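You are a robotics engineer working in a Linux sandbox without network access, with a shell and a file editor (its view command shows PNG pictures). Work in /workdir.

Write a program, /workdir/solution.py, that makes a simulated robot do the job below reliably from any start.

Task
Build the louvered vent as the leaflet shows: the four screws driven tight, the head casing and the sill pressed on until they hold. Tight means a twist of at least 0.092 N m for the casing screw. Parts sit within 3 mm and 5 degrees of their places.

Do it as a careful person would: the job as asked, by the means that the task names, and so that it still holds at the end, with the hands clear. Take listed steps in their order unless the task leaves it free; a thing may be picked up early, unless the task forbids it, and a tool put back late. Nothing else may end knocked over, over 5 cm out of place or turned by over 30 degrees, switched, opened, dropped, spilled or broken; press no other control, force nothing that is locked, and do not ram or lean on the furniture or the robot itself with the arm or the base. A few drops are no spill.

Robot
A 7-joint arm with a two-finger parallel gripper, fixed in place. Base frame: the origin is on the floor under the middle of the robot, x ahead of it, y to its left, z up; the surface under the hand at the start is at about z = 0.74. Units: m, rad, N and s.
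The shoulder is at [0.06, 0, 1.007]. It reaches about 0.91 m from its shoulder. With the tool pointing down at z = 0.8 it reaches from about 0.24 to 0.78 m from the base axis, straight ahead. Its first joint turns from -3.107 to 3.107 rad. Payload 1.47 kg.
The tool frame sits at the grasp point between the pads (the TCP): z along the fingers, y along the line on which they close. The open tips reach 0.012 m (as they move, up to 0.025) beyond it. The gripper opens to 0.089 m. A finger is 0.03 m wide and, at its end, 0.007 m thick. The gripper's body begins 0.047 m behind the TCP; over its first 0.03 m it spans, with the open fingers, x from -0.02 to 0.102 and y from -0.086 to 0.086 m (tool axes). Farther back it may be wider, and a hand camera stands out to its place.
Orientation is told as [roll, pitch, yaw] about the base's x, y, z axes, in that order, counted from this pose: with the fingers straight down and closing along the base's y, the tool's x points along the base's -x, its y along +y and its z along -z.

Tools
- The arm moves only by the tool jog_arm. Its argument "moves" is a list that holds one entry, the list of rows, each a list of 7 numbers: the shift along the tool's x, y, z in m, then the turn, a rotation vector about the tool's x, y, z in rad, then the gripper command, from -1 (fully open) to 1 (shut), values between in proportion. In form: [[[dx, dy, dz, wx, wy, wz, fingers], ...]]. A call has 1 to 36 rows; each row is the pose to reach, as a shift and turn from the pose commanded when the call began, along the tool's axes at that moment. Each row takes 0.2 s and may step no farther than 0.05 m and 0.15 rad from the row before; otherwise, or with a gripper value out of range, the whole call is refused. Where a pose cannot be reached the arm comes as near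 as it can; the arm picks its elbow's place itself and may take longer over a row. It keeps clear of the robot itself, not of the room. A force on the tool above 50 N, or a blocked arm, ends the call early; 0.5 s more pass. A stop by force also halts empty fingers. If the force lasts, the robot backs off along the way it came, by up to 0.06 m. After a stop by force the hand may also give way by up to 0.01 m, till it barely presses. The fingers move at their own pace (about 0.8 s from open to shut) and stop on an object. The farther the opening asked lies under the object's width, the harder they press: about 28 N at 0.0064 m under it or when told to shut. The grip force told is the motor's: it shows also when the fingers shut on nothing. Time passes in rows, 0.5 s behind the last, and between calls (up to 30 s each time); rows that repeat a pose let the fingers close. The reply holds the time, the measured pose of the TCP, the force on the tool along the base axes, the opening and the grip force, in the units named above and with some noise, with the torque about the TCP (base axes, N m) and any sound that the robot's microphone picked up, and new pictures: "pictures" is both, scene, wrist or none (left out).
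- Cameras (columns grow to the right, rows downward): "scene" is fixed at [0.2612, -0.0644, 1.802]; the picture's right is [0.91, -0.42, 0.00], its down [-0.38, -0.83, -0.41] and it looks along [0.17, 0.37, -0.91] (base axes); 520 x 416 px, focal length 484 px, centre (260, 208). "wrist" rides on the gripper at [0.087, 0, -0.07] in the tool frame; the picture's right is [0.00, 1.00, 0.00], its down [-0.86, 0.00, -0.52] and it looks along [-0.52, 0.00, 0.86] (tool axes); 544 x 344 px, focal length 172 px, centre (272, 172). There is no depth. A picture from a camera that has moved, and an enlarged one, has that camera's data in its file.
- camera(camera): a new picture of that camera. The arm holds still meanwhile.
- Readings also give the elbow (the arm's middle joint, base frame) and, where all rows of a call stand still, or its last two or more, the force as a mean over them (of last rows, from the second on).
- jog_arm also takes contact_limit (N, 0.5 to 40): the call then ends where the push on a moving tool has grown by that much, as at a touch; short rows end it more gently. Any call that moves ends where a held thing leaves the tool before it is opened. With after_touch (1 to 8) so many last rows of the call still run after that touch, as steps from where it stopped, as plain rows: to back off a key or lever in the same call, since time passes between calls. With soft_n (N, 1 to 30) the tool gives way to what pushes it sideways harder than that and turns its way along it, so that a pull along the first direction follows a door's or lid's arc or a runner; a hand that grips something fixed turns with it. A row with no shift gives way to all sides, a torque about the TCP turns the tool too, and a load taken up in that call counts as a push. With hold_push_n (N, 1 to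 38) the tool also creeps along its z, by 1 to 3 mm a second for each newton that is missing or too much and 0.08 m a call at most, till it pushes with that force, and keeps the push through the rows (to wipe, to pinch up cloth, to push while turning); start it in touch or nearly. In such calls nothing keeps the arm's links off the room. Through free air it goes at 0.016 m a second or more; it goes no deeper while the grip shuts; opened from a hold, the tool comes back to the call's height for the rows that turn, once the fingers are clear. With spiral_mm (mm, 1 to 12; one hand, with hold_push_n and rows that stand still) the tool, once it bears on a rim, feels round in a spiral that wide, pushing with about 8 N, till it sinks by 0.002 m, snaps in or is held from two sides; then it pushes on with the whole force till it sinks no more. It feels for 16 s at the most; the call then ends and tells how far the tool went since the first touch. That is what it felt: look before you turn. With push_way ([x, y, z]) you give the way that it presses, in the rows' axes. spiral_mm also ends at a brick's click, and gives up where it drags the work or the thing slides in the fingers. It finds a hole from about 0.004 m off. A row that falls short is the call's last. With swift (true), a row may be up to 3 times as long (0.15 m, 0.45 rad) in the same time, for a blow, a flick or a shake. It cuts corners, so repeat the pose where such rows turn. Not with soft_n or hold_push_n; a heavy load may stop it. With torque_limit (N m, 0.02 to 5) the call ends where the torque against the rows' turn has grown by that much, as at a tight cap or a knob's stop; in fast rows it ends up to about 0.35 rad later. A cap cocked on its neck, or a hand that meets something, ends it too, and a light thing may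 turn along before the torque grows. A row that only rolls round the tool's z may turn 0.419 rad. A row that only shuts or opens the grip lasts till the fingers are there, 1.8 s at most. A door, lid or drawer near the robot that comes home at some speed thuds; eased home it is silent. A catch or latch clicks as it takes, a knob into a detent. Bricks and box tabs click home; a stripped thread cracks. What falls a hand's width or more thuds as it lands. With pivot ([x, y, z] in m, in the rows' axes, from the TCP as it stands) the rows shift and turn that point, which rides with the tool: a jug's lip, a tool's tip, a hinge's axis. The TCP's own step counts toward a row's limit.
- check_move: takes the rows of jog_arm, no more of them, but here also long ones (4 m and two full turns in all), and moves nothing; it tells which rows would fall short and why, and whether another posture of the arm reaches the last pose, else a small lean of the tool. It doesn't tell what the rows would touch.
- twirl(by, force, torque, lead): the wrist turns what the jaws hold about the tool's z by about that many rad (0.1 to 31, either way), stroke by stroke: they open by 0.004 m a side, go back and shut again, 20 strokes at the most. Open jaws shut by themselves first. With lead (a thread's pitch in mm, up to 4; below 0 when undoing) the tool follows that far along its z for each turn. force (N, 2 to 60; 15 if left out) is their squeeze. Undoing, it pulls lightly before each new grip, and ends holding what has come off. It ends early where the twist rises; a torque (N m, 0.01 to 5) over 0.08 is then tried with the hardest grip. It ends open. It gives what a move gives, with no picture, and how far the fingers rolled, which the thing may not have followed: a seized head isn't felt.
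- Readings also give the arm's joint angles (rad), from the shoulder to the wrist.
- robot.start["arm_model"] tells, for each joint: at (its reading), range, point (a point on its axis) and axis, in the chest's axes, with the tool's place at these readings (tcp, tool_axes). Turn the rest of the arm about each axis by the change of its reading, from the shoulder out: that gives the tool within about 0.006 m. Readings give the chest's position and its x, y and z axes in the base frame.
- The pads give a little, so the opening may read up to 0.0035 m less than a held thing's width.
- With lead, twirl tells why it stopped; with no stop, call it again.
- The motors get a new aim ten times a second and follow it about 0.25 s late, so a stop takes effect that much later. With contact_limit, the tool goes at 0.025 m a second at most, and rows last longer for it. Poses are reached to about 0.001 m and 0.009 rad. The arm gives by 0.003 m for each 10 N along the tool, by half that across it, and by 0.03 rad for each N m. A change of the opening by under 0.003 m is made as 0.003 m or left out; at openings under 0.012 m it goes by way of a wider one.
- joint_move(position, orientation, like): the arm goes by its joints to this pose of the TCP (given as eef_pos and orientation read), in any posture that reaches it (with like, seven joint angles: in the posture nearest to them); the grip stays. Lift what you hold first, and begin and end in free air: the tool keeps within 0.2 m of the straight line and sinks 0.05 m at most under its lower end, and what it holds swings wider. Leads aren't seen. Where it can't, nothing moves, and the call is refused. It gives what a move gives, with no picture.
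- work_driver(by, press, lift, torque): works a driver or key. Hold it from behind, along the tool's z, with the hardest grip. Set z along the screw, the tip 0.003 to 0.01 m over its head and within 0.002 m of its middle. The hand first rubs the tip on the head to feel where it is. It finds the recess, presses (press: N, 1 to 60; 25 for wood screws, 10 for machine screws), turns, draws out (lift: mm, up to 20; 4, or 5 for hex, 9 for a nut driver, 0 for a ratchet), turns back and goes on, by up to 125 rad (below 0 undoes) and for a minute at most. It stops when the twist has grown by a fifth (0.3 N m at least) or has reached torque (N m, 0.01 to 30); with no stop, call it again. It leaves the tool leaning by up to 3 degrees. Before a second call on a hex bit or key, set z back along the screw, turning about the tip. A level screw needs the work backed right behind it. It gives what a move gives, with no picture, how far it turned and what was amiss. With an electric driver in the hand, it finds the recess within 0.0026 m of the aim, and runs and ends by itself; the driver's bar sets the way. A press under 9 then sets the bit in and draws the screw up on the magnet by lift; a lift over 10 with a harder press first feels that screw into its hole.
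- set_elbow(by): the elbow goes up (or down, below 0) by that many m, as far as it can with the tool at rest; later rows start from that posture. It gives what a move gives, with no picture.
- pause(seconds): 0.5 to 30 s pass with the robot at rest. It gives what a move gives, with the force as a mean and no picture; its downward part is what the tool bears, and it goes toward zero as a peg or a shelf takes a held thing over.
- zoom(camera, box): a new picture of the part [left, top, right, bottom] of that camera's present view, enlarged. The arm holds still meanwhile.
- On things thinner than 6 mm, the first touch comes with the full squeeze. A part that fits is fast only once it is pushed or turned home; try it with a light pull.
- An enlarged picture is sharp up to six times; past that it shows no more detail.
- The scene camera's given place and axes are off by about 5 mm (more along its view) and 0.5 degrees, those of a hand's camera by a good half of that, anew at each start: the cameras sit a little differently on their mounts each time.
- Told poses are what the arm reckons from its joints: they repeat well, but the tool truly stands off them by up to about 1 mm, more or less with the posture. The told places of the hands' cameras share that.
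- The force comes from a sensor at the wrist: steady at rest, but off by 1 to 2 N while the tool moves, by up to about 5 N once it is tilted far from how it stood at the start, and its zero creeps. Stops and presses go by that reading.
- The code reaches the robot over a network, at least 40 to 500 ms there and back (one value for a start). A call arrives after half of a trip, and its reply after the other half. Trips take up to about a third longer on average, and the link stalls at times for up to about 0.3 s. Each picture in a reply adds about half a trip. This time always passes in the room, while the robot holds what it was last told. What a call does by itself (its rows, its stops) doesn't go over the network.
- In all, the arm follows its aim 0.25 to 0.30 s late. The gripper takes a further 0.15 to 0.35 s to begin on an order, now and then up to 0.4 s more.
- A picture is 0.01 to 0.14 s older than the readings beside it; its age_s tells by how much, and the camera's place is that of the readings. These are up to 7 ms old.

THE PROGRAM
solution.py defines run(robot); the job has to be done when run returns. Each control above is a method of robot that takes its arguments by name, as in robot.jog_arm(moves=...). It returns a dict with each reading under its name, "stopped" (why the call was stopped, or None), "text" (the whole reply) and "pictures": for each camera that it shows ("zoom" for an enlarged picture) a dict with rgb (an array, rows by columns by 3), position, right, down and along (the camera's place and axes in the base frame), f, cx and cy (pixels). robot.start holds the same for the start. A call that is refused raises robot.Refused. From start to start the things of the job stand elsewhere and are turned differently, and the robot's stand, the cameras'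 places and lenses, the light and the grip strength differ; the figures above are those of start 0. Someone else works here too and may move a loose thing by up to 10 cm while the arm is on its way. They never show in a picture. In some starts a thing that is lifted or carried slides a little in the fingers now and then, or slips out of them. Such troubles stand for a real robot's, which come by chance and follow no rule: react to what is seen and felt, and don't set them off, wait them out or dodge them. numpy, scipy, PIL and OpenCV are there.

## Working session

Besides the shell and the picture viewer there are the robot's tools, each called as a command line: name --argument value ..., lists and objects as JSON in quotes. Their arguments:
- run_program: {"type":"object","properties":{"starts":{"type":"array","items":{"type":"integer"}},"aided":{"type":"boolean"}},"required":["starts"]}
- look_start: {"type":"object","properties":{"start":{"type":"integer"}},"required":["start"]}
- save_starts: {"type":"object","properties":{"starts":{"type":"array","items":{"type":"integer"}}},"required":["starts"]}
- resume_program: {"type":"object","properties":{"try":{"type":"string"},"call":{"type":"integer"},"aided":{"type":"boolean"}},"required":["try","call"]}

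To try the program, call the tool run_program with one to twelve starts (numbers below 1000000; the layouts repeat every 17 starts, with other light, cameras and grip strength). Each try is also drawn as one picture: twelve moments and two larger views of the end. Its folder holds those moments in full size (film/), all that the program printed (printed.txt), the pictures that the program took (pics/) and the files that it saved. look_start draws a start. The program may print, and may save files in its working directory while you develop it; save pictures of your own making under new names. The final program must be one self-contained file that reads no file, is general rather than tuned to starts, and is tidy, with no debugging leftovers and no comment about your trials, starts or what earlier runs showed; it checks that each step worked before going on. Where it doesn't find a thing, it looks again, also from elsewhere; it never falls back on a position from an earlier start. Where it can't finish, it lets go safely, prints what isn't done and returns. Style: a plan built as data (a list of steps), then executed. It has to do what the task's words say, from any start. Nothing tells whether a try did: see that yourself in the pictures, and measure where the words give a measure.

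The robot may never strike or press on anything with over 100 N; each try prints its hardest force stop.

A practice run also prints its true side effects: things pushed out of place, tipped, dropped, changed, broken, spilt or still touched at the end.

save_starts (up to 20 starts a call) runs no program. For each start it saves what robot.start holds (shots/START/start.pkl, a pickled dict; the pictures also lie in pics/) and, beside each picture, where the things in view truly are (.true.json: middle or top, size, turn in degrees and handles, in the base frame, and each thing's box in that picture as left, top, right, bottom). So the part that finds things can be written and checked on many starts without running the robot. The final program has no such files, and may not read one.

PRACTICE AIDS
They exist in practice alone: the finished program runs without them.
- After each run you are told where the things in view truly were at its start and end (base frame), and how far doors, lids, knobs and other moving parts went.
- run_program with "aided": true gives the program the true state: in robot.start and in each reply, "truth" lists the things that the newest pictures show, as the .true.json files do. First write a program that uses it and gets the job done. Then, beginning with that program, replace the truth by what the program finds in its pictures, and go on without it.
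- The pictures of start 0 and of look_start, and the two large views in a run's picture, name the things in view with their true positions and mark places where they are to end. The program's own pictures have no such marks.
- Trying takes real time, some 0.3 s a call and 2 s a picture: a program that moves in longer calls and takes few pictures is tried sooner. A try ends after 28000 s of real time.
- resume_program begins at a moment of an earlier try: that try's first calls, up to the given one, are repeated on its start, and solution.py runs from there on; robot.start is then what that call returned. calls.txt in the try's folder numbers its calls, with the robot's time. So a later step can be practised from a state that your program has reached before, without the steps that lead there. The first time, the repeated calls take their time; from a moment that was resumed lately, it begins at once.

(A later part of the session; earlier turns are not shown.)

```bash
cd /workdir/dev && wc -l p*.py && cat p1_core.py
```

```text
  334 p1_core.py
  128 p2_parts.py
  370 p3_vision.py
  259 p4_room.py
  667 p5_job.py
 1758 total
from collections import defaultdict
from itertools import product

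import cv2
import numpy as np
from scipy import ndimage
from scipy.optimize import least_squares
from scipy.spatial.transform import Rotation

X, Y, Z = np.eye(3)
MM = 0.001
DEG = np.pi / 180
TOOL_DOWN = np.diag([-1.0, 1.0, -1.0])


class Trouble(Exception):
    """A step could not be done."""


# ---------------------------------------------------------------- geometry

def unit(v):
    v = np.asarray(v, float)
    return v / np.linalg.norm(v)


def turn(vector):
    return cv2.Rodrigues(np.asarray(vector, float))[0]


def turn_of(R):
    return Rotation.from_matrix(R).as_rotvec()


def turn_between(a, b):
    """The rotation vector of the least turn that takes one unit vector to another."""
    axis = np.cross(a, b)
    sine = np.linalg.norm(axis)
    return axis * np.arctan2(sine, a @ b) / max(sine, 1e-12)


def heading(yaw):
    return np.array([np.cos(yaw), np.sin(yaw), 0.0])


def axes_from(z, x):
    """Axes whose z is given and whose x lies as near to x as it can."""
    z = unit(z)
    x = unit(x - z * (x @ z))
    return np.column_stack([x, np.cross(z, x), z])


class Pose:
    """A place and three axes (the columns of R)."""

    def __init__(self, p=(0, 0, 0), R=np.eye(3)):
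        self.p, self.R = np.array(p, float), np.array(R, float)

    @staticmethod
    def flat(x, y, z, yaw):
        return Pose((x, y, z), turn(Z * yaw))

    def __matmul__(self, other):
        if isinstance(other, Pose):
            return Pose(self.p + self.R @ other.p, self.R @ other.R)
        return self.p + np.asarray(other, float) @ self.R.T

    def __add__(self, shift):
        return Pose(self.p + shift, self.R)

    def __sub__(self, shift):
        return Pose(self.p - shift, self.R)

    def inv(self):
        return Pose(-self.R.T @ self.p, self.R.T)

    def local(self, points):
        return (np.asarray(points, float) - self.p) @ self.R

    def toward(self, other, share):
        spin = turn_of(self.R.T @ other.R)
        return Pose(self.p + share * (other.p - self.p), self.R @ turn(share * spin))

    def gap_to(self, other):
        """The distance and the angle between two poses."""
        return np.linalg.norm(other.p - self.p), np.linalg.norm(turn_of(self.R.T @ other.R))

    x = property(lambda self: self.R[:, 0])
    y = property(lambda self: self.R[:, 1])
    z = property(lambda self: self.R[:, 2])
    yaw = property(lambda self: np.arctan2(self.R[1, 0], self.R[0, 0]))


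# ---------------------------------------------------------------- the arm

class Kinematics:
    """The arm's joints, as robot.start tells them."""

    def __init__(self, start):
        model = start["arm_model"]
        chest = Pose(start["chest position"], np.array(start["chest axes"]).T)
        self.at = np.array(model["at"])
        self.low, self.high = np.array(model["range"]).T
        self.points = chest @ np.array(model["point"])
        self.axes = np.array([chest.R @ unit(a) for a in model["axis"]])
        tool_axes = Rotation.from_matrix(np.array(model["tool_axes"]).T).as_matrix()
        self.tool = chest @ Pose(model["tcp"], tool_axes)
        self.shoulder = self.points[1]

    def outward(self, point):
        """The yaw of the way from the shoulder to a point."""
        return np.arctan2(point[1] - self.shoulder[1], point[0] - self.shoulder[0])

    def forward(self, q):
        """The tool's pose, and a point and the axis of each joint."""
        R, t = np.eye(3), np.zeros(3)
        points, axes = np.empty((7, 3)), np.empty((7, 3))
        for i in range(7):
            points[i], axes[i] = R @ self.points[i] + t, R @ self.axes[i]
            step = turn(self.axes[i] * (q[i] - self.at[i]))
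            t = t + R @ (self.points[i] - step @ self.points[i])
            R = R @ step
        return Pose(t, R) @ self.tool, points, axes

    def solve(self, pose, q, rounds=40):
        """Joint angles near q for a pose, the elbow up; None if there are none."""
        q = np.array(q, float)
        free = [0, 1, 3, 4, 5, 6]
        q[2] = 0.0
        for _ in range(rounds):
            tool, points, axes = self.forward(q)
            miss = np.r_[pose.p - tool.p, 0.3 * cv2.Rodrigues(pose.R @ tool.R.T)[0].ravel()]
            if np.linalg.norm(miss) < 1e-4:
                q[6] = (q[6] + np.pi) % (2 * np.pi) - np.pi
                return q
            J = np.r_[np.cross(axes, tool.p - points).T, 0.3 * axes.T][:, free]
            step = np.linalg.solve(J.T @ J + 2e-5 * np.eye(6), J.T @ miss)
            q[free] += step * min(1.0, 0.5 / np.abs(step).max())
            q[3] = max(q[3], 0.42)
        return None

    def posture(self, pose):
        """The joint angles of the arm's usual posture at a pose, or None."""
        wrist = pose.p - 0.25 * pose.z
        if np.linalg.norm(wrist - self.shoulder) > 0.73:
            return None
        q = np.array([self.outward(wrist), 0.5, 0.0, 1.5, 0.0, 1.1, 0.0])
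        tool = self.forward(q)[0]
        q[6] = np.arctan2(pose.x @ tool.y, pose.x @ tool.x)
        return self.solve(pose, q)

    def ease(self, q):
        """How far a posture is from the arm's limits, in rad; below 0 it is out of reach."""
        if q is None:
            return -1.0
        return min((q - self.low).min(), (self.high - q).min(), q[3] - 0.55, 2.75 - q[3],
                   q[5] - 0.15, 1.9 - abs(q[4]))


class Arm:
    """Moves the tool by poses in the base frame."""

    OPEN = 0.089

    def __init__(self, robot):
        self.robot = robot
        self.model = Kinematics(robot.start)
        self.fingers, self.sounds = -1.0, []
        self._read(robot.start)
        self.aim, self.readings = self.tool, 1

    def _read(self, reply):
        self.reply = reply
        R = Rotation.from_euler("xyz", reply["orientation"]).as_matrix() @ TOOL_DOWN
        self.tool = Pose(reply["eef_pos"], R)
        self.q = np.array(reply["joint angles"])
        self.force = np.array(reply["force"])
        self.moment = np.array(reply["moment"])
        self.gap = reply["finger_gap"]
        self.sounds += [line for line in reply.get("text", "").splitlines() if line.startswith("heard")]

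    def _jog(self, poses, **options):
        """One call. Rows count from the commanded pose, which is tracked in self.aim."""
        rows = []
        for pose in poses:
            step = self.aim.inv() @ pose
            rows.append([*map(float, step.p), *map(float, turn_of(step.R)), self.fingers])
        before = self.aim
        self._read(self.robot.jog_arm(moves=[rows], **options))
        distance, angle = self.tool.gap_to(poses[-1])
        yielding = "hold_push_n" in options or "soft_n" in options
        if self.reply["stopped"] and not yielding and "contact_limit" in options:
            way = poses[-1].p - before.p
            share = (self.tool.p - before.p) @ way / max(way @ way, 1e-12)
            self.aim = before.toward(poses[-1], np.clip(share, 0, 1))
            self.readings = min(self.readings, 4)
        elif self.reply["stopped"] or yielding or distance > 0.008 or angle > 0.06:
            self.aim, self.readings = self.tool, 1
        else:
            self.aim = poses[-1]
        return self.reply["stopped"]

    def follow(self, poses, step=0.045, spin=0.14, hold=0, **options):
        """Go through the poses on straight lines. Tells why the arm was stopped, or None."""
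        rows, last = [], self.aim
        for pose in poses:
            distance, angle = last.gap_to(pose)
            count = max(1, int(np.ceil(max(distance / step, angle / spin) - 1e-6)))
            rows += [last.toward(pose, (k + 1) / count) for k in range(count)]
            last = pose
        rows += [last] * hold
        while rows:
            count, spun = 1, 0.0
            while count < min(36, len(rows)) and spun < 2.5:
                spun += rows[count - 1].gap_to(rows[count])[1]
                count += 1
            stopped = self._jog(rows[:count], **options)
            if stopped or self.aim.gap_to(rows[count - 1])[0] > 1e-4:
                return stopped or "fell short"
            rows = rows[count:]
        return None

    def move(self, pose, **options):
        return self.follow([pose], **options)

    def glide(self, poses, **options):
        """A move through free air, whose end also refines the tracked command."""
        stopped = self.follow(poses, **options)
        if stopped:
            raise Trouble(f"the arm was stopped on its way: {stopped}")
        self.readings = min(self.readings + 1, 8)
        self.aim = self.aim.toward(self.tool, 1 / self.readings)

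    def unwinding(self):
        """The postures by which the arm regains its usual one; none if it has not drifted from it."""
        usual = self.model.posture(self.aim)
        if usual is None or np.abs(self.q - usual).max() < 0.6:
            return []
        return np.linspace(self.q, usual, 12)

    def unwind(self):
        orientation = Rotation.from_matrix(self.aim.R @ TOOL_DOWN).as_euler("xyz")
        self._read(self.robot.joint_move(position=self.aim.p.tolist(), orientation=orientation.tolist(),
                                         like=self.model.posture(self.aim).tolist()))
        self.aim, self.readings = self.tool, 1

    def set_gap(self, gap):
        self.fingers = float(np.clip(1 - 2 * gap / self.OPEN, -1, 1))
        self._jog([self.aim])
        return self.gap

    def rest(self, seconds=0.5):
        self._read(self.robot.pause(seconds=seconds))
        return self.force

    def heard(self, sound):
        """Whether a sound was heard since self.sounds was last cleared."""
        return any(sound in line for line in self.sounds)

    def bear_down(self, force, rows):
        self.move(self.aim, hold=rows, hold_push_n=force, push_way=(self.aim.R.T @ -Z).tolist())

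    def ease_off(self, height, **options):
        """Rise from a push, in which the command lay deeper than the tool."""
        self.move(self.aim + height * Z, **options)
        self.aim, self.readings = self.tool, 1

    def raised(self, pose, height):
        """A pose lifted to a height, and drawn in toward the shoulder as far as the reach demands."""
        inward = unit((self.model.shoulder - pose.p) * (1, 1, 0))
        for draw in np.arange(0, 0.2, 0.02):
            raised = pose + max(0, height - pose.p[2]) * Z + draw * inward
            if raised.gap_to(pose)[0] < 1e-6 or self.model.ease(self.model.posture(raised)) > 0.05:
                return raised
        return pose + max(0, height - pose.p[2]) * Z

    def routes(self, start, goal, height, level):
        """The ways from above one pose to above another: by the joints, or straight with the load kept level."""
        first, last = self.raised(start, height), self.raised(goal, height)
        q0, q1 = self.model.posture(first), self.model.posture(last)
        if q0 is None or q1 is None:
            return
        if start is self.aim:
            q0[6] += 2 * np.pi * np.round((self.q[6] - q0[6]) / (2 * np.pi))
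        distance = first.gap_to(last)[0]
        if not level:
            count = max(1, int(np.abs(q1 - q0).max() / 0.1), int(distance / 0.04))
            yield [first, *(self.model.forward(q0 + (q1 - q0) * k / count)[0] for k in range(1, count)), last]
            return
        change = last.R @ first.R.T
        tilt = turn_between(change[2], Z)
        nearest = Pose(R=change @ turn(-tilt)).yaw
        for twist in (nearest, nearest - np.copysign(2 * np.pi, nearest)):
            count = max(1, int(np.hypot(twist, np.linalg.norm(tilt)) / 0.11), int(distance / 0.025))
            way = [Pose(first.p + share * (last.p - first.p), turn(share * twist * Z) @ turn(share * tilt) @ first.R)
                   for share in np.linspace(0, 1, count + 1)]
            postures = [q0] + [self.model.posture(pose) for pose in way[1:]]
            if all(self.model.ease(q) > 0 for q in postures[1:-1]) and np.abs(np.diff(postures, axis=0)).max() < 0.5:
                yield way


def finger_reach(gap):
    """How far the fingertips reach beyond the TCP."""
    return (25 - 13 * (gap / Arm.OPEN) ** 2.5) * MM


def hand_blocks(gap):
    """The corners of the two fingers and of the palm, in the tool's axes."""
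    finger = np.array([(x * MM, gap / 2 + y * MM, finger_reach(gap) - back * MM)
                       for x in (-16, 16) for y, back in ((0, 0), (8, 0), (0, 60), (22, 60))])
    palm = np.array([(x, y, z) for x in (-28, 30) for y in (-75, 75) for z in (-45, -90)]) * MM
    return finger, finger * (1, -1, 1), palm


def hand_spheres(gap):
    """The hand as spheres in the tool's axes: rows of x, y, z and radius."""
    inner, tip, knuckle = gap / MM / 2, finger_reach(gap) / MM, 48 + 26 * gap / Arm.OPEN
    half = [(x, inner + 3.5, tip - back, 3.5) for x in (-12.5, -6, 0, 6, 12.5) for back in (3.5, 12, 22)]
    half += [(x, inner + 9, tip - back, 4) for x in (-4, 4) for back in (10, 17, 25, 34)]
    half += [(x, y, z, radius) for x in (-7, 7) for y, z, radius in (
        (inner + 8, tip - 48, 9), ((inner + 8 + knuckle) / 2, -36, 11), (knuckle, -45, 12), (knuckle, -62, 12))]
    half += [(x, y, z, 14) for x in (-14, 16) for y in (12, 38) for z in (-59, -80)]
    half += [(-42, 8, -94, 14), (-42, 8, -121, 14), (0, 13, -110, 40), (0, 13, -145, 40), (0, 0, -190, 50),
             (0, 0, -247, 65), (55, 0, -100, 18), (91, 0, -84, 23), (91, 0, -102, 23)]
    return np.r_[half, np.array(half) * (1, -1, 1, 1)] * MM


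def grasp(point, yaw, lean, width, edge=0.0, roll=0.0):
    """The tool's pose that has the fingertips at a point: their middle, or a place along their edge.

    The camera points toward the yaw; a lean above 0 raises it, about the line on which the jaws close.
    """
    R = turn(heading(yaw) * roll) @ axes_from(-Z, heading(yaw)) @ turn(Y * lean)
    return Pose(np.asarray(point) + 3 * MM * Z - R @ (edge, 0, finger_reach(width) - 3 * MM), R)
```

```bash
cd /workdir/dev && cat p2_parts.py
```

```text
# ---------------------------------------------------------------- the parts

# Each material's tone as it differs from the table's: log(red / green), log(blue / green) and
# log(green); then how far the hue and the brightness may stray.
MATERIALS = {
    "table": ((0.0, 0.0, -0.2), 0.055, 1.0),
    "pine": ((0.24, -0.13, 0.45), 0.07, 0.35),
    "cream": ((0.17, -0.02, 0.45), 0.06, 0.4),
    "dark": ((0.39, -0.13, -0.55), 0.11, 0.9),
    "slat": ((0.52, -0.2, -0.1), 0.11, 0.7),
    "steel": ((0.14, 0.1, -0.2), 0.07, 2.0),
    "orange": ((0.85, -0.55, -0.2), 0.33, 1.0),
    "blue": ((-0.35, 0.65, -0.5), 0.3, 1.0),
}


def rectangle(x0, x1, y0, y1):
    return np.array([(x0, y0), (x1, y0), (x1, y1), (x0, y1)]) * MM


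def circle(radius, x=0, y=0):
    angles = np.linspace(0, 2 * np.pi, 16, endpoint=False)
    return (np.c_[np.cos(angles), np.sin(angles)] * radius + (x, y)) * MM


def upright(outline, *heights):
    """The corners of an outline in x and y, set at some heights (mm)."""
    return np.array([(x, y, z * MM) for x, y in outline for z in heights])


def lengthwise(section, *places):
    """The corners of a section in y and z, set at some places along x (mm)."""
    return np.array([(x * MM, y, z) for y, z in section for x in places])


def rounded_box(half, radius, bottom, top):
    """The corners of a square bar with rounded edges (mm)."""
    angles = np.linspace(0, np.pi / 2, 4)
    rings = []
    for angle in angles:
        quarter = (np.c_[np.cos(angles), np.sin(angles)] * np.cos(angle) * radius + half - radius) * MM
        inset = radius * (1 - np.sin(angle))
        rings += [upright(quarter * signs, bottom + inset, top - inset)
                  for signs in ((1, 1), (-1, 1), (-1, -1), (1, -1))]
    return np.vstack(rings)


class Part:
    """A part in its own axes: x along it, z up, the origin under its middle.

    pieces: (material, corners) of convex pieces, whose outlines are fitted to pictures.
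    holes: (material, rim) of holes in it.
    faces: (material, height, outlines, margin) of top faces, by which it is searched for.
    """

    def __init__(self, name, size, pieces, faces=(), holes=()):
        self.name, self.pieces, self.faces, self.holes = name, pieces, faces, holes
        self.length, self.width, self.height = np.array(size) * MM
        self.corners = np.vstack([corners for _, corners in pieces])
        low, high = self.corners.min(0), self.corners.max(0)
        low[2] = min(low[2], 0)
        self.end_for_end = Pose.flat(low[0] + high[0], 0, 0, np.pi)
        ticks = [np.linspace(a, b, 2 + int((b - a) / 0.025)) for a, b in zip(low, high)]
        self.bulk = np.stack(np.meshgrid(*ticks), -1).reshape(-1, 3)


FRAME_HEIGHT = 50 * MM
SCREW_HOLES = np.array([(u, v, 50) for v in (74, -74) for u in (-105, 105)]) * MM
HOLE_SHADE = 0.7 * MM
PEGS = [(u, side * v) for u, v in ((-156, 30), (-50, 74), (50, 74), (156, 45)) for side in (1, -1)]
FRAME_BOXES = [*((u - 3, u + 3, v - 3, v + 3, 50, 58) for u, v in PEGS),
               *((-165, 165, v - 9, v + 9, 0, 50) for v in (-73, 73)),
               *((u - 9, u + 9, -82, 82, 0, 50) for u in (-156, 156)),
               (-160, 160, -99, -82, 0, 16), (-182, -165, -78, 78, 0, 16)]
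GROOVE_MOUTHS = (23.65 + 28 * (np.arange(9) - 4)) * MM
GROOVE_LENGTH = 62.8 * MM
RACK_SLOTS = 28 * (np.arange(9) - 4) * MM
RACK_BOXES = [(-80, 80, -135, 135, 0, 4), (-80, -67.5, -135, 135, 0, 25), (67.5, 80, -135, 135, 0, 25),
              *((-80, 80, max(y - 10, -135), min(y + 10, 135), 0, 25) for y in range(-126, 127, 28))]
RACK_HEIGHT = 25 * MM
SLAT_BOX = (-65.5, 65.5, -3.5, 3.5, 0, 58)
SLAT_FOOT = 5 * MM
PEG_HEIGHT = 8 * MM
KEYSTONE = np.array([(-11, -20.5), (11, -20.5), (16.5, 20.5), (-16.5, 20.5)]) * MM
SCREW_HEAD = Pose((0, 0, 4.5 * MM), turn(Y * 5.5 * DEG))
SCREW_TIP = SCREW_HEAD @ Pose((26.2 * MM, 0, 0))
SCREW_STANDS = 15 * MM
DRIVER_FOOT = 7 * MM
STAND_HEIGHT = 70 * MM
CROSS = [rectangle(-6, 6, -1.2, 1.2), rectangle(-1.2, 1.2, -6, 6)]
HAND_DRIVER_FACES = [("not blue", 197, CROSS, 4)]
BIT_SIDE = np.array([(0, 0.5), (3.8, 3.1), (9, 3.2)]) * MM
DRIVER_GRIP = 195 * MM

FRAME = Part("frame", (330, 164, 50), [("pine", upright(rectangle(-165, 165, -82, 82), 50))], [
    ("pine", 50, [rectangle(-165, 165, -82, -64), rectangle(-165, 165, 64, 82),
                  rectangle(-165, -147, -82, 82), rectangle(147, 165, -82, 82)], 14)])
SLAT = Part("slat", (131, 7, 58), [
    ("slat", np.r_[lengthwise(rectangle(-3.5, 3.5, 7, 51), -65.5, 65.5),
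                   lengthwise(rectangle(-3.5, 3.5, 3, 55), -63.5, 63.5),
                   lengthwise(rectangle(-1.2, 1.2, 0, 58), -62.2, 62.2)])])
SLOTTED = np.r_[SLAT.corners[SLAT.corners[:, 2] > 0.02] + SLAT_FOOT * Z, upright(rectangle(-65.5, 65.5, -3.5, 3.5), 25)]
RACK = Part("rack", (131, 231, 63), [("slat", SLOTTED + y * Y) for y in RACK_SLOTS],
            [("slat", 45, [rectangle(-68, 68, y - 6, y + 6) for y in RACK_SLOTS / MM], 16)])
CASING = Part("side casing", (287, 32, 13),
              [("cream", upright(rectangle(-143.5, 143.5, -16, 16), 0, 13))],
              [("cream", 11, [rectangle(-143.5, 143.5, -16, 16)], 8)],
              [("cream", upright(circle(2.7, x), 13)) for x in (-105, 105)])
SILL = Part("sill", (196, 23, 27),
            [("dark", np.r_[upright(rectangle(-98, 98, -11.5, 11.5), 0, 22.5),
                            upright(rectangle(-98, 98, -7, 7), 27)])],
            [("dark", 18, [rectangle(-98, 98, -12, 12)], 12)])
HEAD = Part("head casing", (196, 41, 30),
            [("cream", np.r_[upright(rectangle(-98, 98, -19.75, 19.75), 0, 16),
                             upright(rectangle(-98, 98, 14.75, 19.75), 26)]),
             ("dark", upright(KEYSTONE, 16, 30))],
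            [("cream", 16, [rectangle(-98, -17, -20, 20), rectangle(17, 98, -20, 20)], 8),
             ("dark", 27, [KEYSTONE], 6)])
SCREW = Part("screw", (28.5, 9, 9),
             [("not table", SCREW_HEAD @ np.r_[lengthwise(circle(2.5), -2.9), lengthwise(circle(3.8), -1.3, 2.3)]),
              ("not table", SCREW_HEAD @ np.r_[lengthwise(circle(1.8), 2, 24.5), lengthwise(circle(1), 26.2)])],
             [(material, 3.5, [rectangle(-2.3, 2.3, -4.2, 4.2), rectangle(0, 26, -2, 2)], 4)
              for material in ("thin steel", "not table")])
STANDING_HEAD = Part("screw head", (9, 9, 15), [("not cream", upright(circle(4.4), 10.5, 13.5))])
DRIVER = Part("driver", (42, 42, 220), [("orange", rounded_box(21, 6.5, 112.7, 220))],
              [("not orange", 227, CROSS, 6)])
```

```bash
cd /workdir/dev && cat p3_vision.py
```

```text
# ---------------------------------------------------------------- pictures

def camera_of(picture):
    return Pose(picture["position"], np.column_stack([picture["right"], picture["down"], picture["along"]]))


def tones(rgb):
    red, green, blue = np.log(cv2.GaussianBlur(rgb.astype(np.float32), (0, 0), 0.7) + 4).transpose(2, 0, 1)
    return np.dstack([red - green, blue - green, green])


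def table_tone(rgb):
    """The commonest tone among the greenish pixels."""
    pixels = tones(rgb).reshape(-1, 3)
    pixels = pixels[(pixels[:, 0] < -0.02) & (pixels[:, 0] + pixels[:, 1] < -0.15) & (pixels[:, 2] > 3.8)]
    if len(pixels) < 2000:
        raise Trouble("the table is not in view")
    tone = np.median(pixels, 0)
    for _ in range(5):
        tone = np.median(pixels[np.linalg.norm(pixels[:, :2] - tone[:2], axis=1) < 0.06], 0)
    return tone


def nudge(pose, change):
    """A pose shifted along and turned about its own axes."""
    return pose @ Pose(change[:3], turn(change[3:]))


class View:
    """A picture, with the means to find things in it."""

    def __init__(self, picture, correction, table, hand=()):
        self.rgb, self.told = picture["rgb"], camera_of(picture)
        self.camera = self.told @ correction
        self.f, self.centre = picture["f"], np.array([picture["cx"], picture["cy"]]) - 0.5
        self.tones = tones(self.rgb) - np.float32(table)
        self.depth = np.full(self.rgb.shape[:2], 9.0, np.float32)
        self.open = np.zeros(self.rgb.shape[:2], np.float32)
        self.open[4:-4, 4:-4] = 1
        for corners in hand:
            cv2.fillConvexPoly(self.open, cv2.convexHull(np.int32(self.project(corners))), 0)

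    def project(self, points, camera=None):
        local = (camera or self.camera).local(points)
        return self.centre + self.f * local[..., :2] / np.maximum(local[..., 2:], 1e-3)

    def shows(self, points):
        """Which of the points lie in the picture, and not behind the hand or a known thing."""
        points = np.atleast_2d(points)
        pixels = self.project(points)[None]
        before = self.camera.local(points)[:, 2] < self.sample(self.depth, pixels)[0] + 3 * MM
        return before & (self.sample(self.open, pixels)[0] > 0.9)

    def pixel_size(self, points):
        return self.camera.local(points)[..., 2] / self.f

    def ray(self, pixel):
        """The way in which a pixel looks, per metre of depth."""
        return np.insert((pixel - self.centre) / self.f, 2, 1, axis=-1) @ self.camera.R.T

    def at_height(self, pixel, z):
        ray = self.ray(pixel)
        return self.camera.p + ray * (z - self.camera.p[2]) / ray[2]

    def likeness(self, material):
        """How much each pixel looks like a material, from 0 to 1. A burnt-out colour is only a bound."""
        if material.startswith("not "):
            return 1 - self.likeness(material[4:])
        tone, hue, light = MATERIALS[material]
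        off = (self.tones - np.float32(tone)) / np.float32([hue, hue, light])
        off[..., 0] = np.where(self.rgb[..., 0] > 243, np.maximum(off[..., 0], 0), off[..., 0])
        off[..., 1] = np.where(self.rgb[..., 1] > 243, np.minimum(off[..., 1], 0), off[..., 1])
        return np.exp(-0.5 * (off ** 2).sum(-1))

    @staticmethod
    def sample(image, pixels, border=cv2.BORDER_CONSTANT):
        return cv2.remap(image, pixels.astype(np.float32), None, cv2.INTER_LINEAR, borderMode=border)

    def flatten(self, image, middle, span, step):
        """An image as seen from straight above, on the level of a point, and the points of its cells."""
        ticks = np.arange(-int(span / step), int(span / step) + 1) * step
        points = middle + ticks[None, :, None] * X + ticks[:, None, None] * Y
        blur = 0.4 * step / max(self.pixel_size(middle), 1e-6)
        if 0.5 < blur < 10:
            image = cv2.GaussianBlur(image, (0, 0), blur)
        return self.sample(image, self.project(points)), points

    def _flat_likeness(self, material, middle, span, step):
        """A likeness from above. "not ..." is anything but that material, "thin ..." its narrow stretches."""
        kind, _, name = material.rpartition(" ")
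        flat = self.flatten(self.likeness(name), middle, span, step)[0]
        if kind == "thin":
            disc = cv2.getStructuringElement(cv2.MORPH_ELLIPSE, (2 * int(5 * MM / step) + 1,) * 2)
            return flat - cv2.morphologyEx(cv2.blur(flat, (3, 3)), cv2.MORPH_OPEN, disc)
        return -flat if kind == "not" else flat

    def search(self, faces, middle, span, step, count=1, spacing=0.03):
        """The best (score, pose) for a set of top faces that lie on the level of middle."""
        flats = [self._flat_likeness(material, middle + height * MM * Z, span, step)
                 for material, height, _, _ in faces]
        points = self.flatten(self.tones, middle, span, step)[1]
        radius = max(np.linalg.norm(np.vstack(outlines), axis=1).max() + margin * MM
                     for _, _, outlines, margin in faces)
        half = int(radius / step) + 2
        best, best_yaw = np.full(flats[0].shape, -9.0), np.zeros(flats[0].shape)
        for yaw in np.linspace(0, 2 * np.pi, int(np.clip(3 * radius / step, 36, 120)), endpoint=False):
            score = 0
            for flat, (_, _, outlines, margin) in zip(flats, faces):
                inside = np.zeros((2 * half + 1, 2 * half + 1), np.uint8)
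                for outline in outlines:
                    corners = outline @ turn(Z * yaw)[:2, :2].T / step + half
                    cv2.fillPoly(inside, [np.int32(corners * 16 + 0.5)], 1, shift=4)
                around = (cv2.distanceTransform(1 - inside, cv2.DIST_L2, 3) <= margin * MM / step) & (inside == 0)
                score = score + cv2.filter2D(flat, -1, np.float32(inside / inside.sum() - around / around.sum()),
                                             borderType=cv2.BORDER_CONSTANT) / len(faces)
            best_yaw[score > best] = yaw
            best = np.maximum(best, score)
        found = []
        for _ in range(count):
            cell = np.unravel_index(best.argmax(), best.shape)
            found.append((best[cell], Pose.flat(*points[cell], best_yaw[cell])))
            best[np.linalg.norm(points - points[cell], axis=-1) < spacing] = -9
        return found

    def _outline(self, part, pose):
        """For each piece and hole: its material, points on its outline, and the way out of the material."""
        rims = [(*piece, 1) for piece in part.pieces] + [(*hole, -1) for hole in part.holes]
        pixels = [self.project(pose @ corners) for _, corners, _ in rims]
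        hulls = [cv2.convexHull(np.float32(p), returnPoints=False).ravel() for p in pixels]
        for i, (material, corners, side) in enumerate(rims):
            points, normals = [], []
            for a, b in zip(hulls[i], np.roll(hulls[i], -1)):
                way = pixels[i][b] - pixels[i][a]
                length = np.linalg.norm(way)
                count = int(np.clip(length / 5, 1, 300))
                points.append(corners[a] + np.outer((np.arange(count) + 0.5) / count, corners[b] - corners[a]))
                normals.append(np.tile(side * np.array([way[1], -way[0]]) / max(length, 1e-9), (count, 1)))
            points, normals = np.vstack(points), np.vstack(normals)
            keep = self.shows(pose @ points)
            for j, (other, _) in enumerate(part.pieces):
                if j != i and side > 0 and (other == material or j > i):
                    rim = np.float32(pixels[j][hulls[j]])
                    keep &= [cv2.pointPolygonTest(rim, tuple(p), True) < -1 for p in self.project(pose @ points)]
            if keep.any():
                yield material, points[keep], normals[keep]

    def _falls(self, likeness, pixels, normals, reach):
        """Where the likeness falls most along each normal (px), and by how much."""
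        ticks = np.arange(-reach - 4, reach + 5)
        profile = self.sample(likeness, pixels[:, None] + ticks[:, None] * normals[:, None], cv2.BORDER_REPLICATE)
        fall = ndimage.correlate1d(profile, [0.2, 0.4, 0.4, 0, -0.4, -0.4, -0.2], axis=1)[:, 3:-3]
        ticks, rows = ticks[3:-3], np.arange(len(fall))
        peak = 1 + (fall * (1 - 0.3 * (ticks / reach) ** 2))[:, 1:-1].argmax(1)
        left, middle, right = (fall[rows, peak + k] for k in (-1, 0, 1))
        between = np.clip(0.5 * (right - left) / np.maximum(2 * middle - left - right, 1e-3), -1, 1)
        return ticks[peak] + between, middle

    def edges(self, part, pose, within):
        """For points on a part's outline: their normals, where their edges show, the pixel size, the contrast."""
        for material, points, normals in self._outline(part, pose):
            pixels, scale = self.project(pose @ points), self.pixel_size(pose @ points)
            offsets, falls = self._falls(self.likeness(material), pixels, normals,
                                         int(np.clip(max(within, MM) / np.median(scale), 3, 60)))
            yield points, normals, pixels + offsets[:, None] * normals, scale, falls

    def fit(self, part, pose, play, reach):
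        return fit_outline([self], part, pose, play, reach)

    def hole(self, place, diameter, reach):
        """The pixel of a dark round hole in a level face, near a place; None if there is none."""
        step, radius = diameter / 24, 12
        flat, points = self.flatten(np.exp(self.tones[..., 2]), place, reach + diameter, step)
        ticks = np.arange(-2 * radius, 2 * radius + 1)
        apart = np.hypot(ticks[None], ticks[:, None])
        inner, outer = apart < 0.75 * radius, (apart > 1.2 * radius) & (apart < 1.6 * radius)
        rim = cv2.erode(cv2.blur(flat, (5, 5)), np.uint8(outer))
        contrast = rim - cv2.filter2D(flat, -1, np.float32(inner / inner.sum()))
        contrast = contrast[2 * radius:-2 * radius, 2 * radius:-2 * radius]
        row, column = np.unravel_index(contrast.argmax(), contrast.shape)
        window = np.s_[row:row + len(ticks), column:column + len(ticks)]
        bright, dark = np.median(flat[window][outer]), np.median(flat[window][inner])
        if contrast.max() < 0.2 * bright or dark > 0.65 * bright:
            return None
        weight = np.clip(2 * (bright - flat[window]) / (bright - dark) - 0.5, 0, 1) * (apart < 1.4 * radius)
        if not 0.6 < weight.sum() / (np.pi * radius ** 2) < 1.35:
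            return None
        return self.project(np.tensordot(weight, points[window], 2) / weight.sum())

    def point(self, side, place, reach):
        """The tip of an upright pointed bar on the level of a place, and how clearly it shows.

        side: the bar's outline as it shows on that level, by length from the tip and half width.
        """
        step, way = 0.2 * MM, unit((place - self.camera.p) * (1, 1, 0))
        half = int(side.max() / step) + 1
        ticks = np.arange(-int(reach / step) - half, int(reach / step) + half + 1) * step
        points = place + ticks[:, None, None] * way + ticks[None, :, None] * np.cross(Z, way)
        flat = np.exp(self.sample(self.tones[..., 2], self.project(points), cv2.BORDER_REPLICATE))
        slope = np.clip(np.gradient(flat, axis=1) / (0.05 * np.percentile(flat, 80)), -1, 1)
        scores = []
        for sign, start in product((1, -1), range(len(side) - 1)):
            line = np.zeros((2 * half + 1, 2 * half + 1), np.float32)
            cv2.line(line, *np.int32(side[start:start + 2, ::-1] * (sign, 1) / step + half + 0.5), 1, 2)
            scores.append(cv2.filter2D(sign * slope, -1, line / line.sum()))
        score = (np.mean(scores, 0) + np.min(scores, 0))[half:-half, half:-half] / 2
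        return points[half:-half, half:-half][np.unravel_index(score.argmax(), score.shape)], score.max()


def fit_outline(views, part, pose, play, reach):
    """Fit a part's outline, found within reach (m). play: how far it may be off in each of six ways.

    The outline may show a little swollen or shrunk. Gives the pose, and the share that was found
    of those stretches of the outline that tell the worst seen way.
    """
    play = np.array(play, float)
    free = np.flatnonzero(play)
    amounts, start = np.zeros(len(free) + 1), pose

    def posed(amounts):
        change = np.zeros(6)
        change[free] = amounts[:-1] * play[free]
        return nudge(start, change)

    def misses(amounts):
        trial = posed(amounts)
        pixels = np.vstack([view.project(trial @ points) for view, (points, *_) in found])
        return (((pixels - targets) * normals).sum(1) + 0.5 * amounts[-1]) * scale / slack

    for within in (reach, 0.7 * reach, 0.4 * reach, 0.2 * reach, 0):
        found = [(view, edges) for view in views for edges in view.edges(part, pose, within)]
        if not found:
            return start, 0.0
        _, normals, targets, scale, falls = map(np.concatenate, zip(*(edges for _, edges in found)))
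        slack = np.maximum(np.maximum(0.3 * within, 0.3 * MM), 0.7 * scale)
        weight = np.clip(falls / 0.3 - 0.3, 0, 1)
        amounts = least_squares(lambda a: np.r_[misses(a) * weight, a], amounts, loss="cauchy").x
        pose = posed(amounts)
    met = (np.abs(misses(amounts)) < 2.5) & (falls > 0.2)
    telling = [((misses(amounts + 0.01 * way) - misses(amounts)) / 0.01) ** 2 for way in np.eye(len(amounts))[:-1]]
    return pose, min(say @ met / (say.sum() + 1) for say in telling)


class Lookout:
    """Finds a bar-shaped part in any pose, from several views of it among known things."""

    def __init__(self, views, part, room, alike):
        """alike: how the names of the known things of the part's colour begin."""
        self.views, self.part, self.gains = views, part, []
        self.middle, self.half = part.bulk.mean(0), np.ptp(part.bulk, axis=0) / 2
        for view in views:
            view.depth = room.depths(view, "")
            twins = cv2.dilate(np.uint8(room.depths(view, alike) < view.depth + MM), np.ones((5, 5), np.uint8))
            like = np.clip(3 * sum(view.likeness(material) for material, _ in part.pieces) - 0.3, 0, 1)
            steps = np.linalg.norm(np.gradient(view.tones, axis=(0, 1)), axis=(0, 3))
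            busy = np.clip(cv2.dilate(steps, np.ones((5, 5), np.uint8)) / 0.05 - 1, 0, 1)
            due = cv2.dilate(np.uint8(np.abs(cv2.Laplacian(view.depth, -1)) > 4 * MM), np.ones((3, 3), np.uint8))
            gain = 2 * like - 2 - busy + np.where(twins, 0.1 + due * (1 - busy), 1)
            self.gains.append(np.float32(gain * view.open))
            view.twins = twins
        self.spots, self.axes, self.areas = [], [], []
        for axis in range(3):
            ticks = [np.linspace(2 * MM - h, h - 2 * MM, 2 + int(h / 0.008)) for h in self.half]
            ticks[axis] = [self.half[axis]]
            face = np.stack(np.meshgrid(*ticks), -1).reshape(-1, 3)
            self.spots += list(face)
            self.axes += [axis] * len(face)
            self.areas += [self.half.prod() / self.half[axis] / len(face)] * len(face)
        self.spots, self.areas = np.float32(self.spots), np.float32(self.areas) / sum(self.areas)

    def scores(self, centres, turns):
        """How well each of many poses of the part's middle accounts for the pictures."""
        total = 0
        for view, gain in zip(self.views, self.gains):
            eye = np.einsum("pi,pij->pj", view.camera.p - centres, turns)
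            local = (self.spots * np.sign(eye)[:, None]) @ (view.camera.R.T @ turns).transpose(0, 2, 1)
            local += view.camera.local(centres)[:, None]
            pixels = view.centre + view.f * local[..., :2] / local[..., 2:]
            seen = local[..., 2] < view.sample(view.depth, pixels) + 3 * MM
            facing = np.abs(eye / np.linalg.norm(eye, axis=1, keepdims=True))[:, self.axes]
            total += (view.sample(gain, pixels) * seen * facing * (0.3 / local[..., 2]) ** 2) @ self.areas
        return total / len(self.views)

    def find(self, spot, span, guesses=()):
        """The best pose within a span of a spot on the table, and its score. Some guesses are tried too."""
        random = np.random.default_rng(0)
        centres = spot + random.uniform((-span, -span, 0), (span, span, 0.1), (30000, 3))
        turns = Rotation.from_quat(random.normal(size=(30000, 4))).as_matrix()
        best = np.argsort(-self.scores(centres, turns))[:400]
        centres = np.array([*centres[best], *(pose @ self.middle for pose in guesses)])
        turns = np.array([*turns[best], *(pose.R for pose in guesses)])
        for count, step in zip(np.geomspace(len(centres), 8, 45).astype(int), np.geomspace(0.015, 0.0005, 45)):
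            change = random.normal(size=(len(centres), 16, 6)) * (random.random((len(centres), 16, 6)) < 0.6) * step
            change[:, 0] = 0
            arms = np.linalg.norm(self.half * (1 - np.eye(3)), axis=1)
            spins = Rotation.from_rotvec(change[..., 3:].reshape(-1, 3) / arms).as_matrix().reshape(-1, 16, 3, 3)
            centres, turns = centres[:, None] + change[..., :3], turns[:, None] @ spins
            scores = self.scores(centres.reshape(-1, 3), turns.reshape(-1, 3, 3)).reshape(-1, 16)
            rows = np.argsort(-scores.max(1))[:count]
            centres, turns = centres[rows, scores[rows].argmax(1)], turns[rows, scores[rows].argmax(1)]
        return Pose(centres[0], turns[0]) @ Pose(-self.middle), scores.max()


class Eye:
    """The camera on the hand."""

    def __init__(self, arm):
        self.arm = arm
        picture = arm.robot.start["pictures"]["wrist"]
        self.mount = arm.tool.inv() @ camera_of(picture)
        self.f, self.centre = picture["f"], np.array([picture["cx"], picture["cy"]])
        self.size = np.array(picture["rgb"].shape[1::-1])
        self.correction, self.table = Pose(), None

    def _view(self, picture):
        hand = [self.arm.tool @ corners for corners in hand_blocks(self.arm.gap)]
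        return View(picture, self.correction, self.table, hand)

    def whole(self):
        picture = self.arm.robot.camera(camera="wrist")["pictures"]["wrist"]
        if self.table is None:
            self.table = table_tone(picture["rgb"][:self.size[1] // 2])
        return self._view(picture)

    def look(self, points, margin=0.01):
        """A picture of some points and a margin round them, as large as it can be."""
        local = (self.arm.tool @ self.mount @ self.correction).local(np.atleast_2d(points))
        depth = np.maximum(local[:, 2:], 0.02)
        pixels, rim = self.centre + self.f * local[:, :2] / depth, self.f * margin / depth
        low, high = np.clip((pixels - rim).min(0), 0, self.size), np.clip((pixels + rim).max(0), 0, self.size)
        half = self.size / 2 * np.clip(((high - low) / self.size).max(), 1 / 6, 0.999)
        middle = np.clip((low + high) / 2, half, self.size - half)
        box = [float(edge) for edge in (*(middle - half), *(middle + half))]
        return self._view(self.arm.robot.zoom(camera="wrist", box=box)["pictures"]["zoom"])

    def aimed(self, target, yaw, slant, distance):
        """The tool's pose for seeing a target, clear of the fingers; the sight slants toward the yaw."""
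        sight = np.sin(slant) * heading(yaw) - np.cos(slant) * Z
        axes = axes_from(sight, np.cross(heading(yaw), Z)) @ turn(-8 * DEG * X)
        return Pose(target - distance * sight, axes) @ self.mount.inv()

    @staticmethod
    def locate(sightings, frame):
        """The frame's pose on the table from (view, hole, pixel) sightings, and the worst miss."""
        def misses(values):
            pose = nudge(frame, np.r_[values[:2], 0, 0, 0, values[2]])
            return np.concatenate([(view.project(pose @ hole) - pixel) * view.pixel_size(frame @ hole) / MM
                                   for view, hole, pixel in sightings])

        answer = least_squares(misses, np.zeros(3), x_scale=0.005)
        return nudge(frame, np.r_[answer.x[:2], 0, 0, 0, answer.x[2]]), np.abs(answer.fun).max() * MM

    def calibrate(self, sightings, frame):
        """Find the camera's true mounting and the frame's pose from (view, hole, pixel) sightings."""
        play = np.array([4 * MM] * 3 + [0.006] * 3)

        def unpack(values):
            shift = np.r_[values[6:9], 0, 0, values[9]]
            return nudge(Pose(), values[:6]), nudge(frame, shift)

        def misses(values):
            correction, pose = unpack(values)
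            return np.concatenate([(view.project(pose @ hole, view.told @ correction) - pixel)
                                   * view.pixel_size(frame @ hole) / (0.3 * MM)
                                   for view, hole, pixel in sightings] + [values[:6] / play])

        answer = least_squares(misses, np.zeros(10), loss="soft_l1", x_scale=0.005)
        self.correction, pose = unpack(answer.x)
        return pose, 0.3 * MM * np.median(np.abs(answer.fun[:-6]))
```

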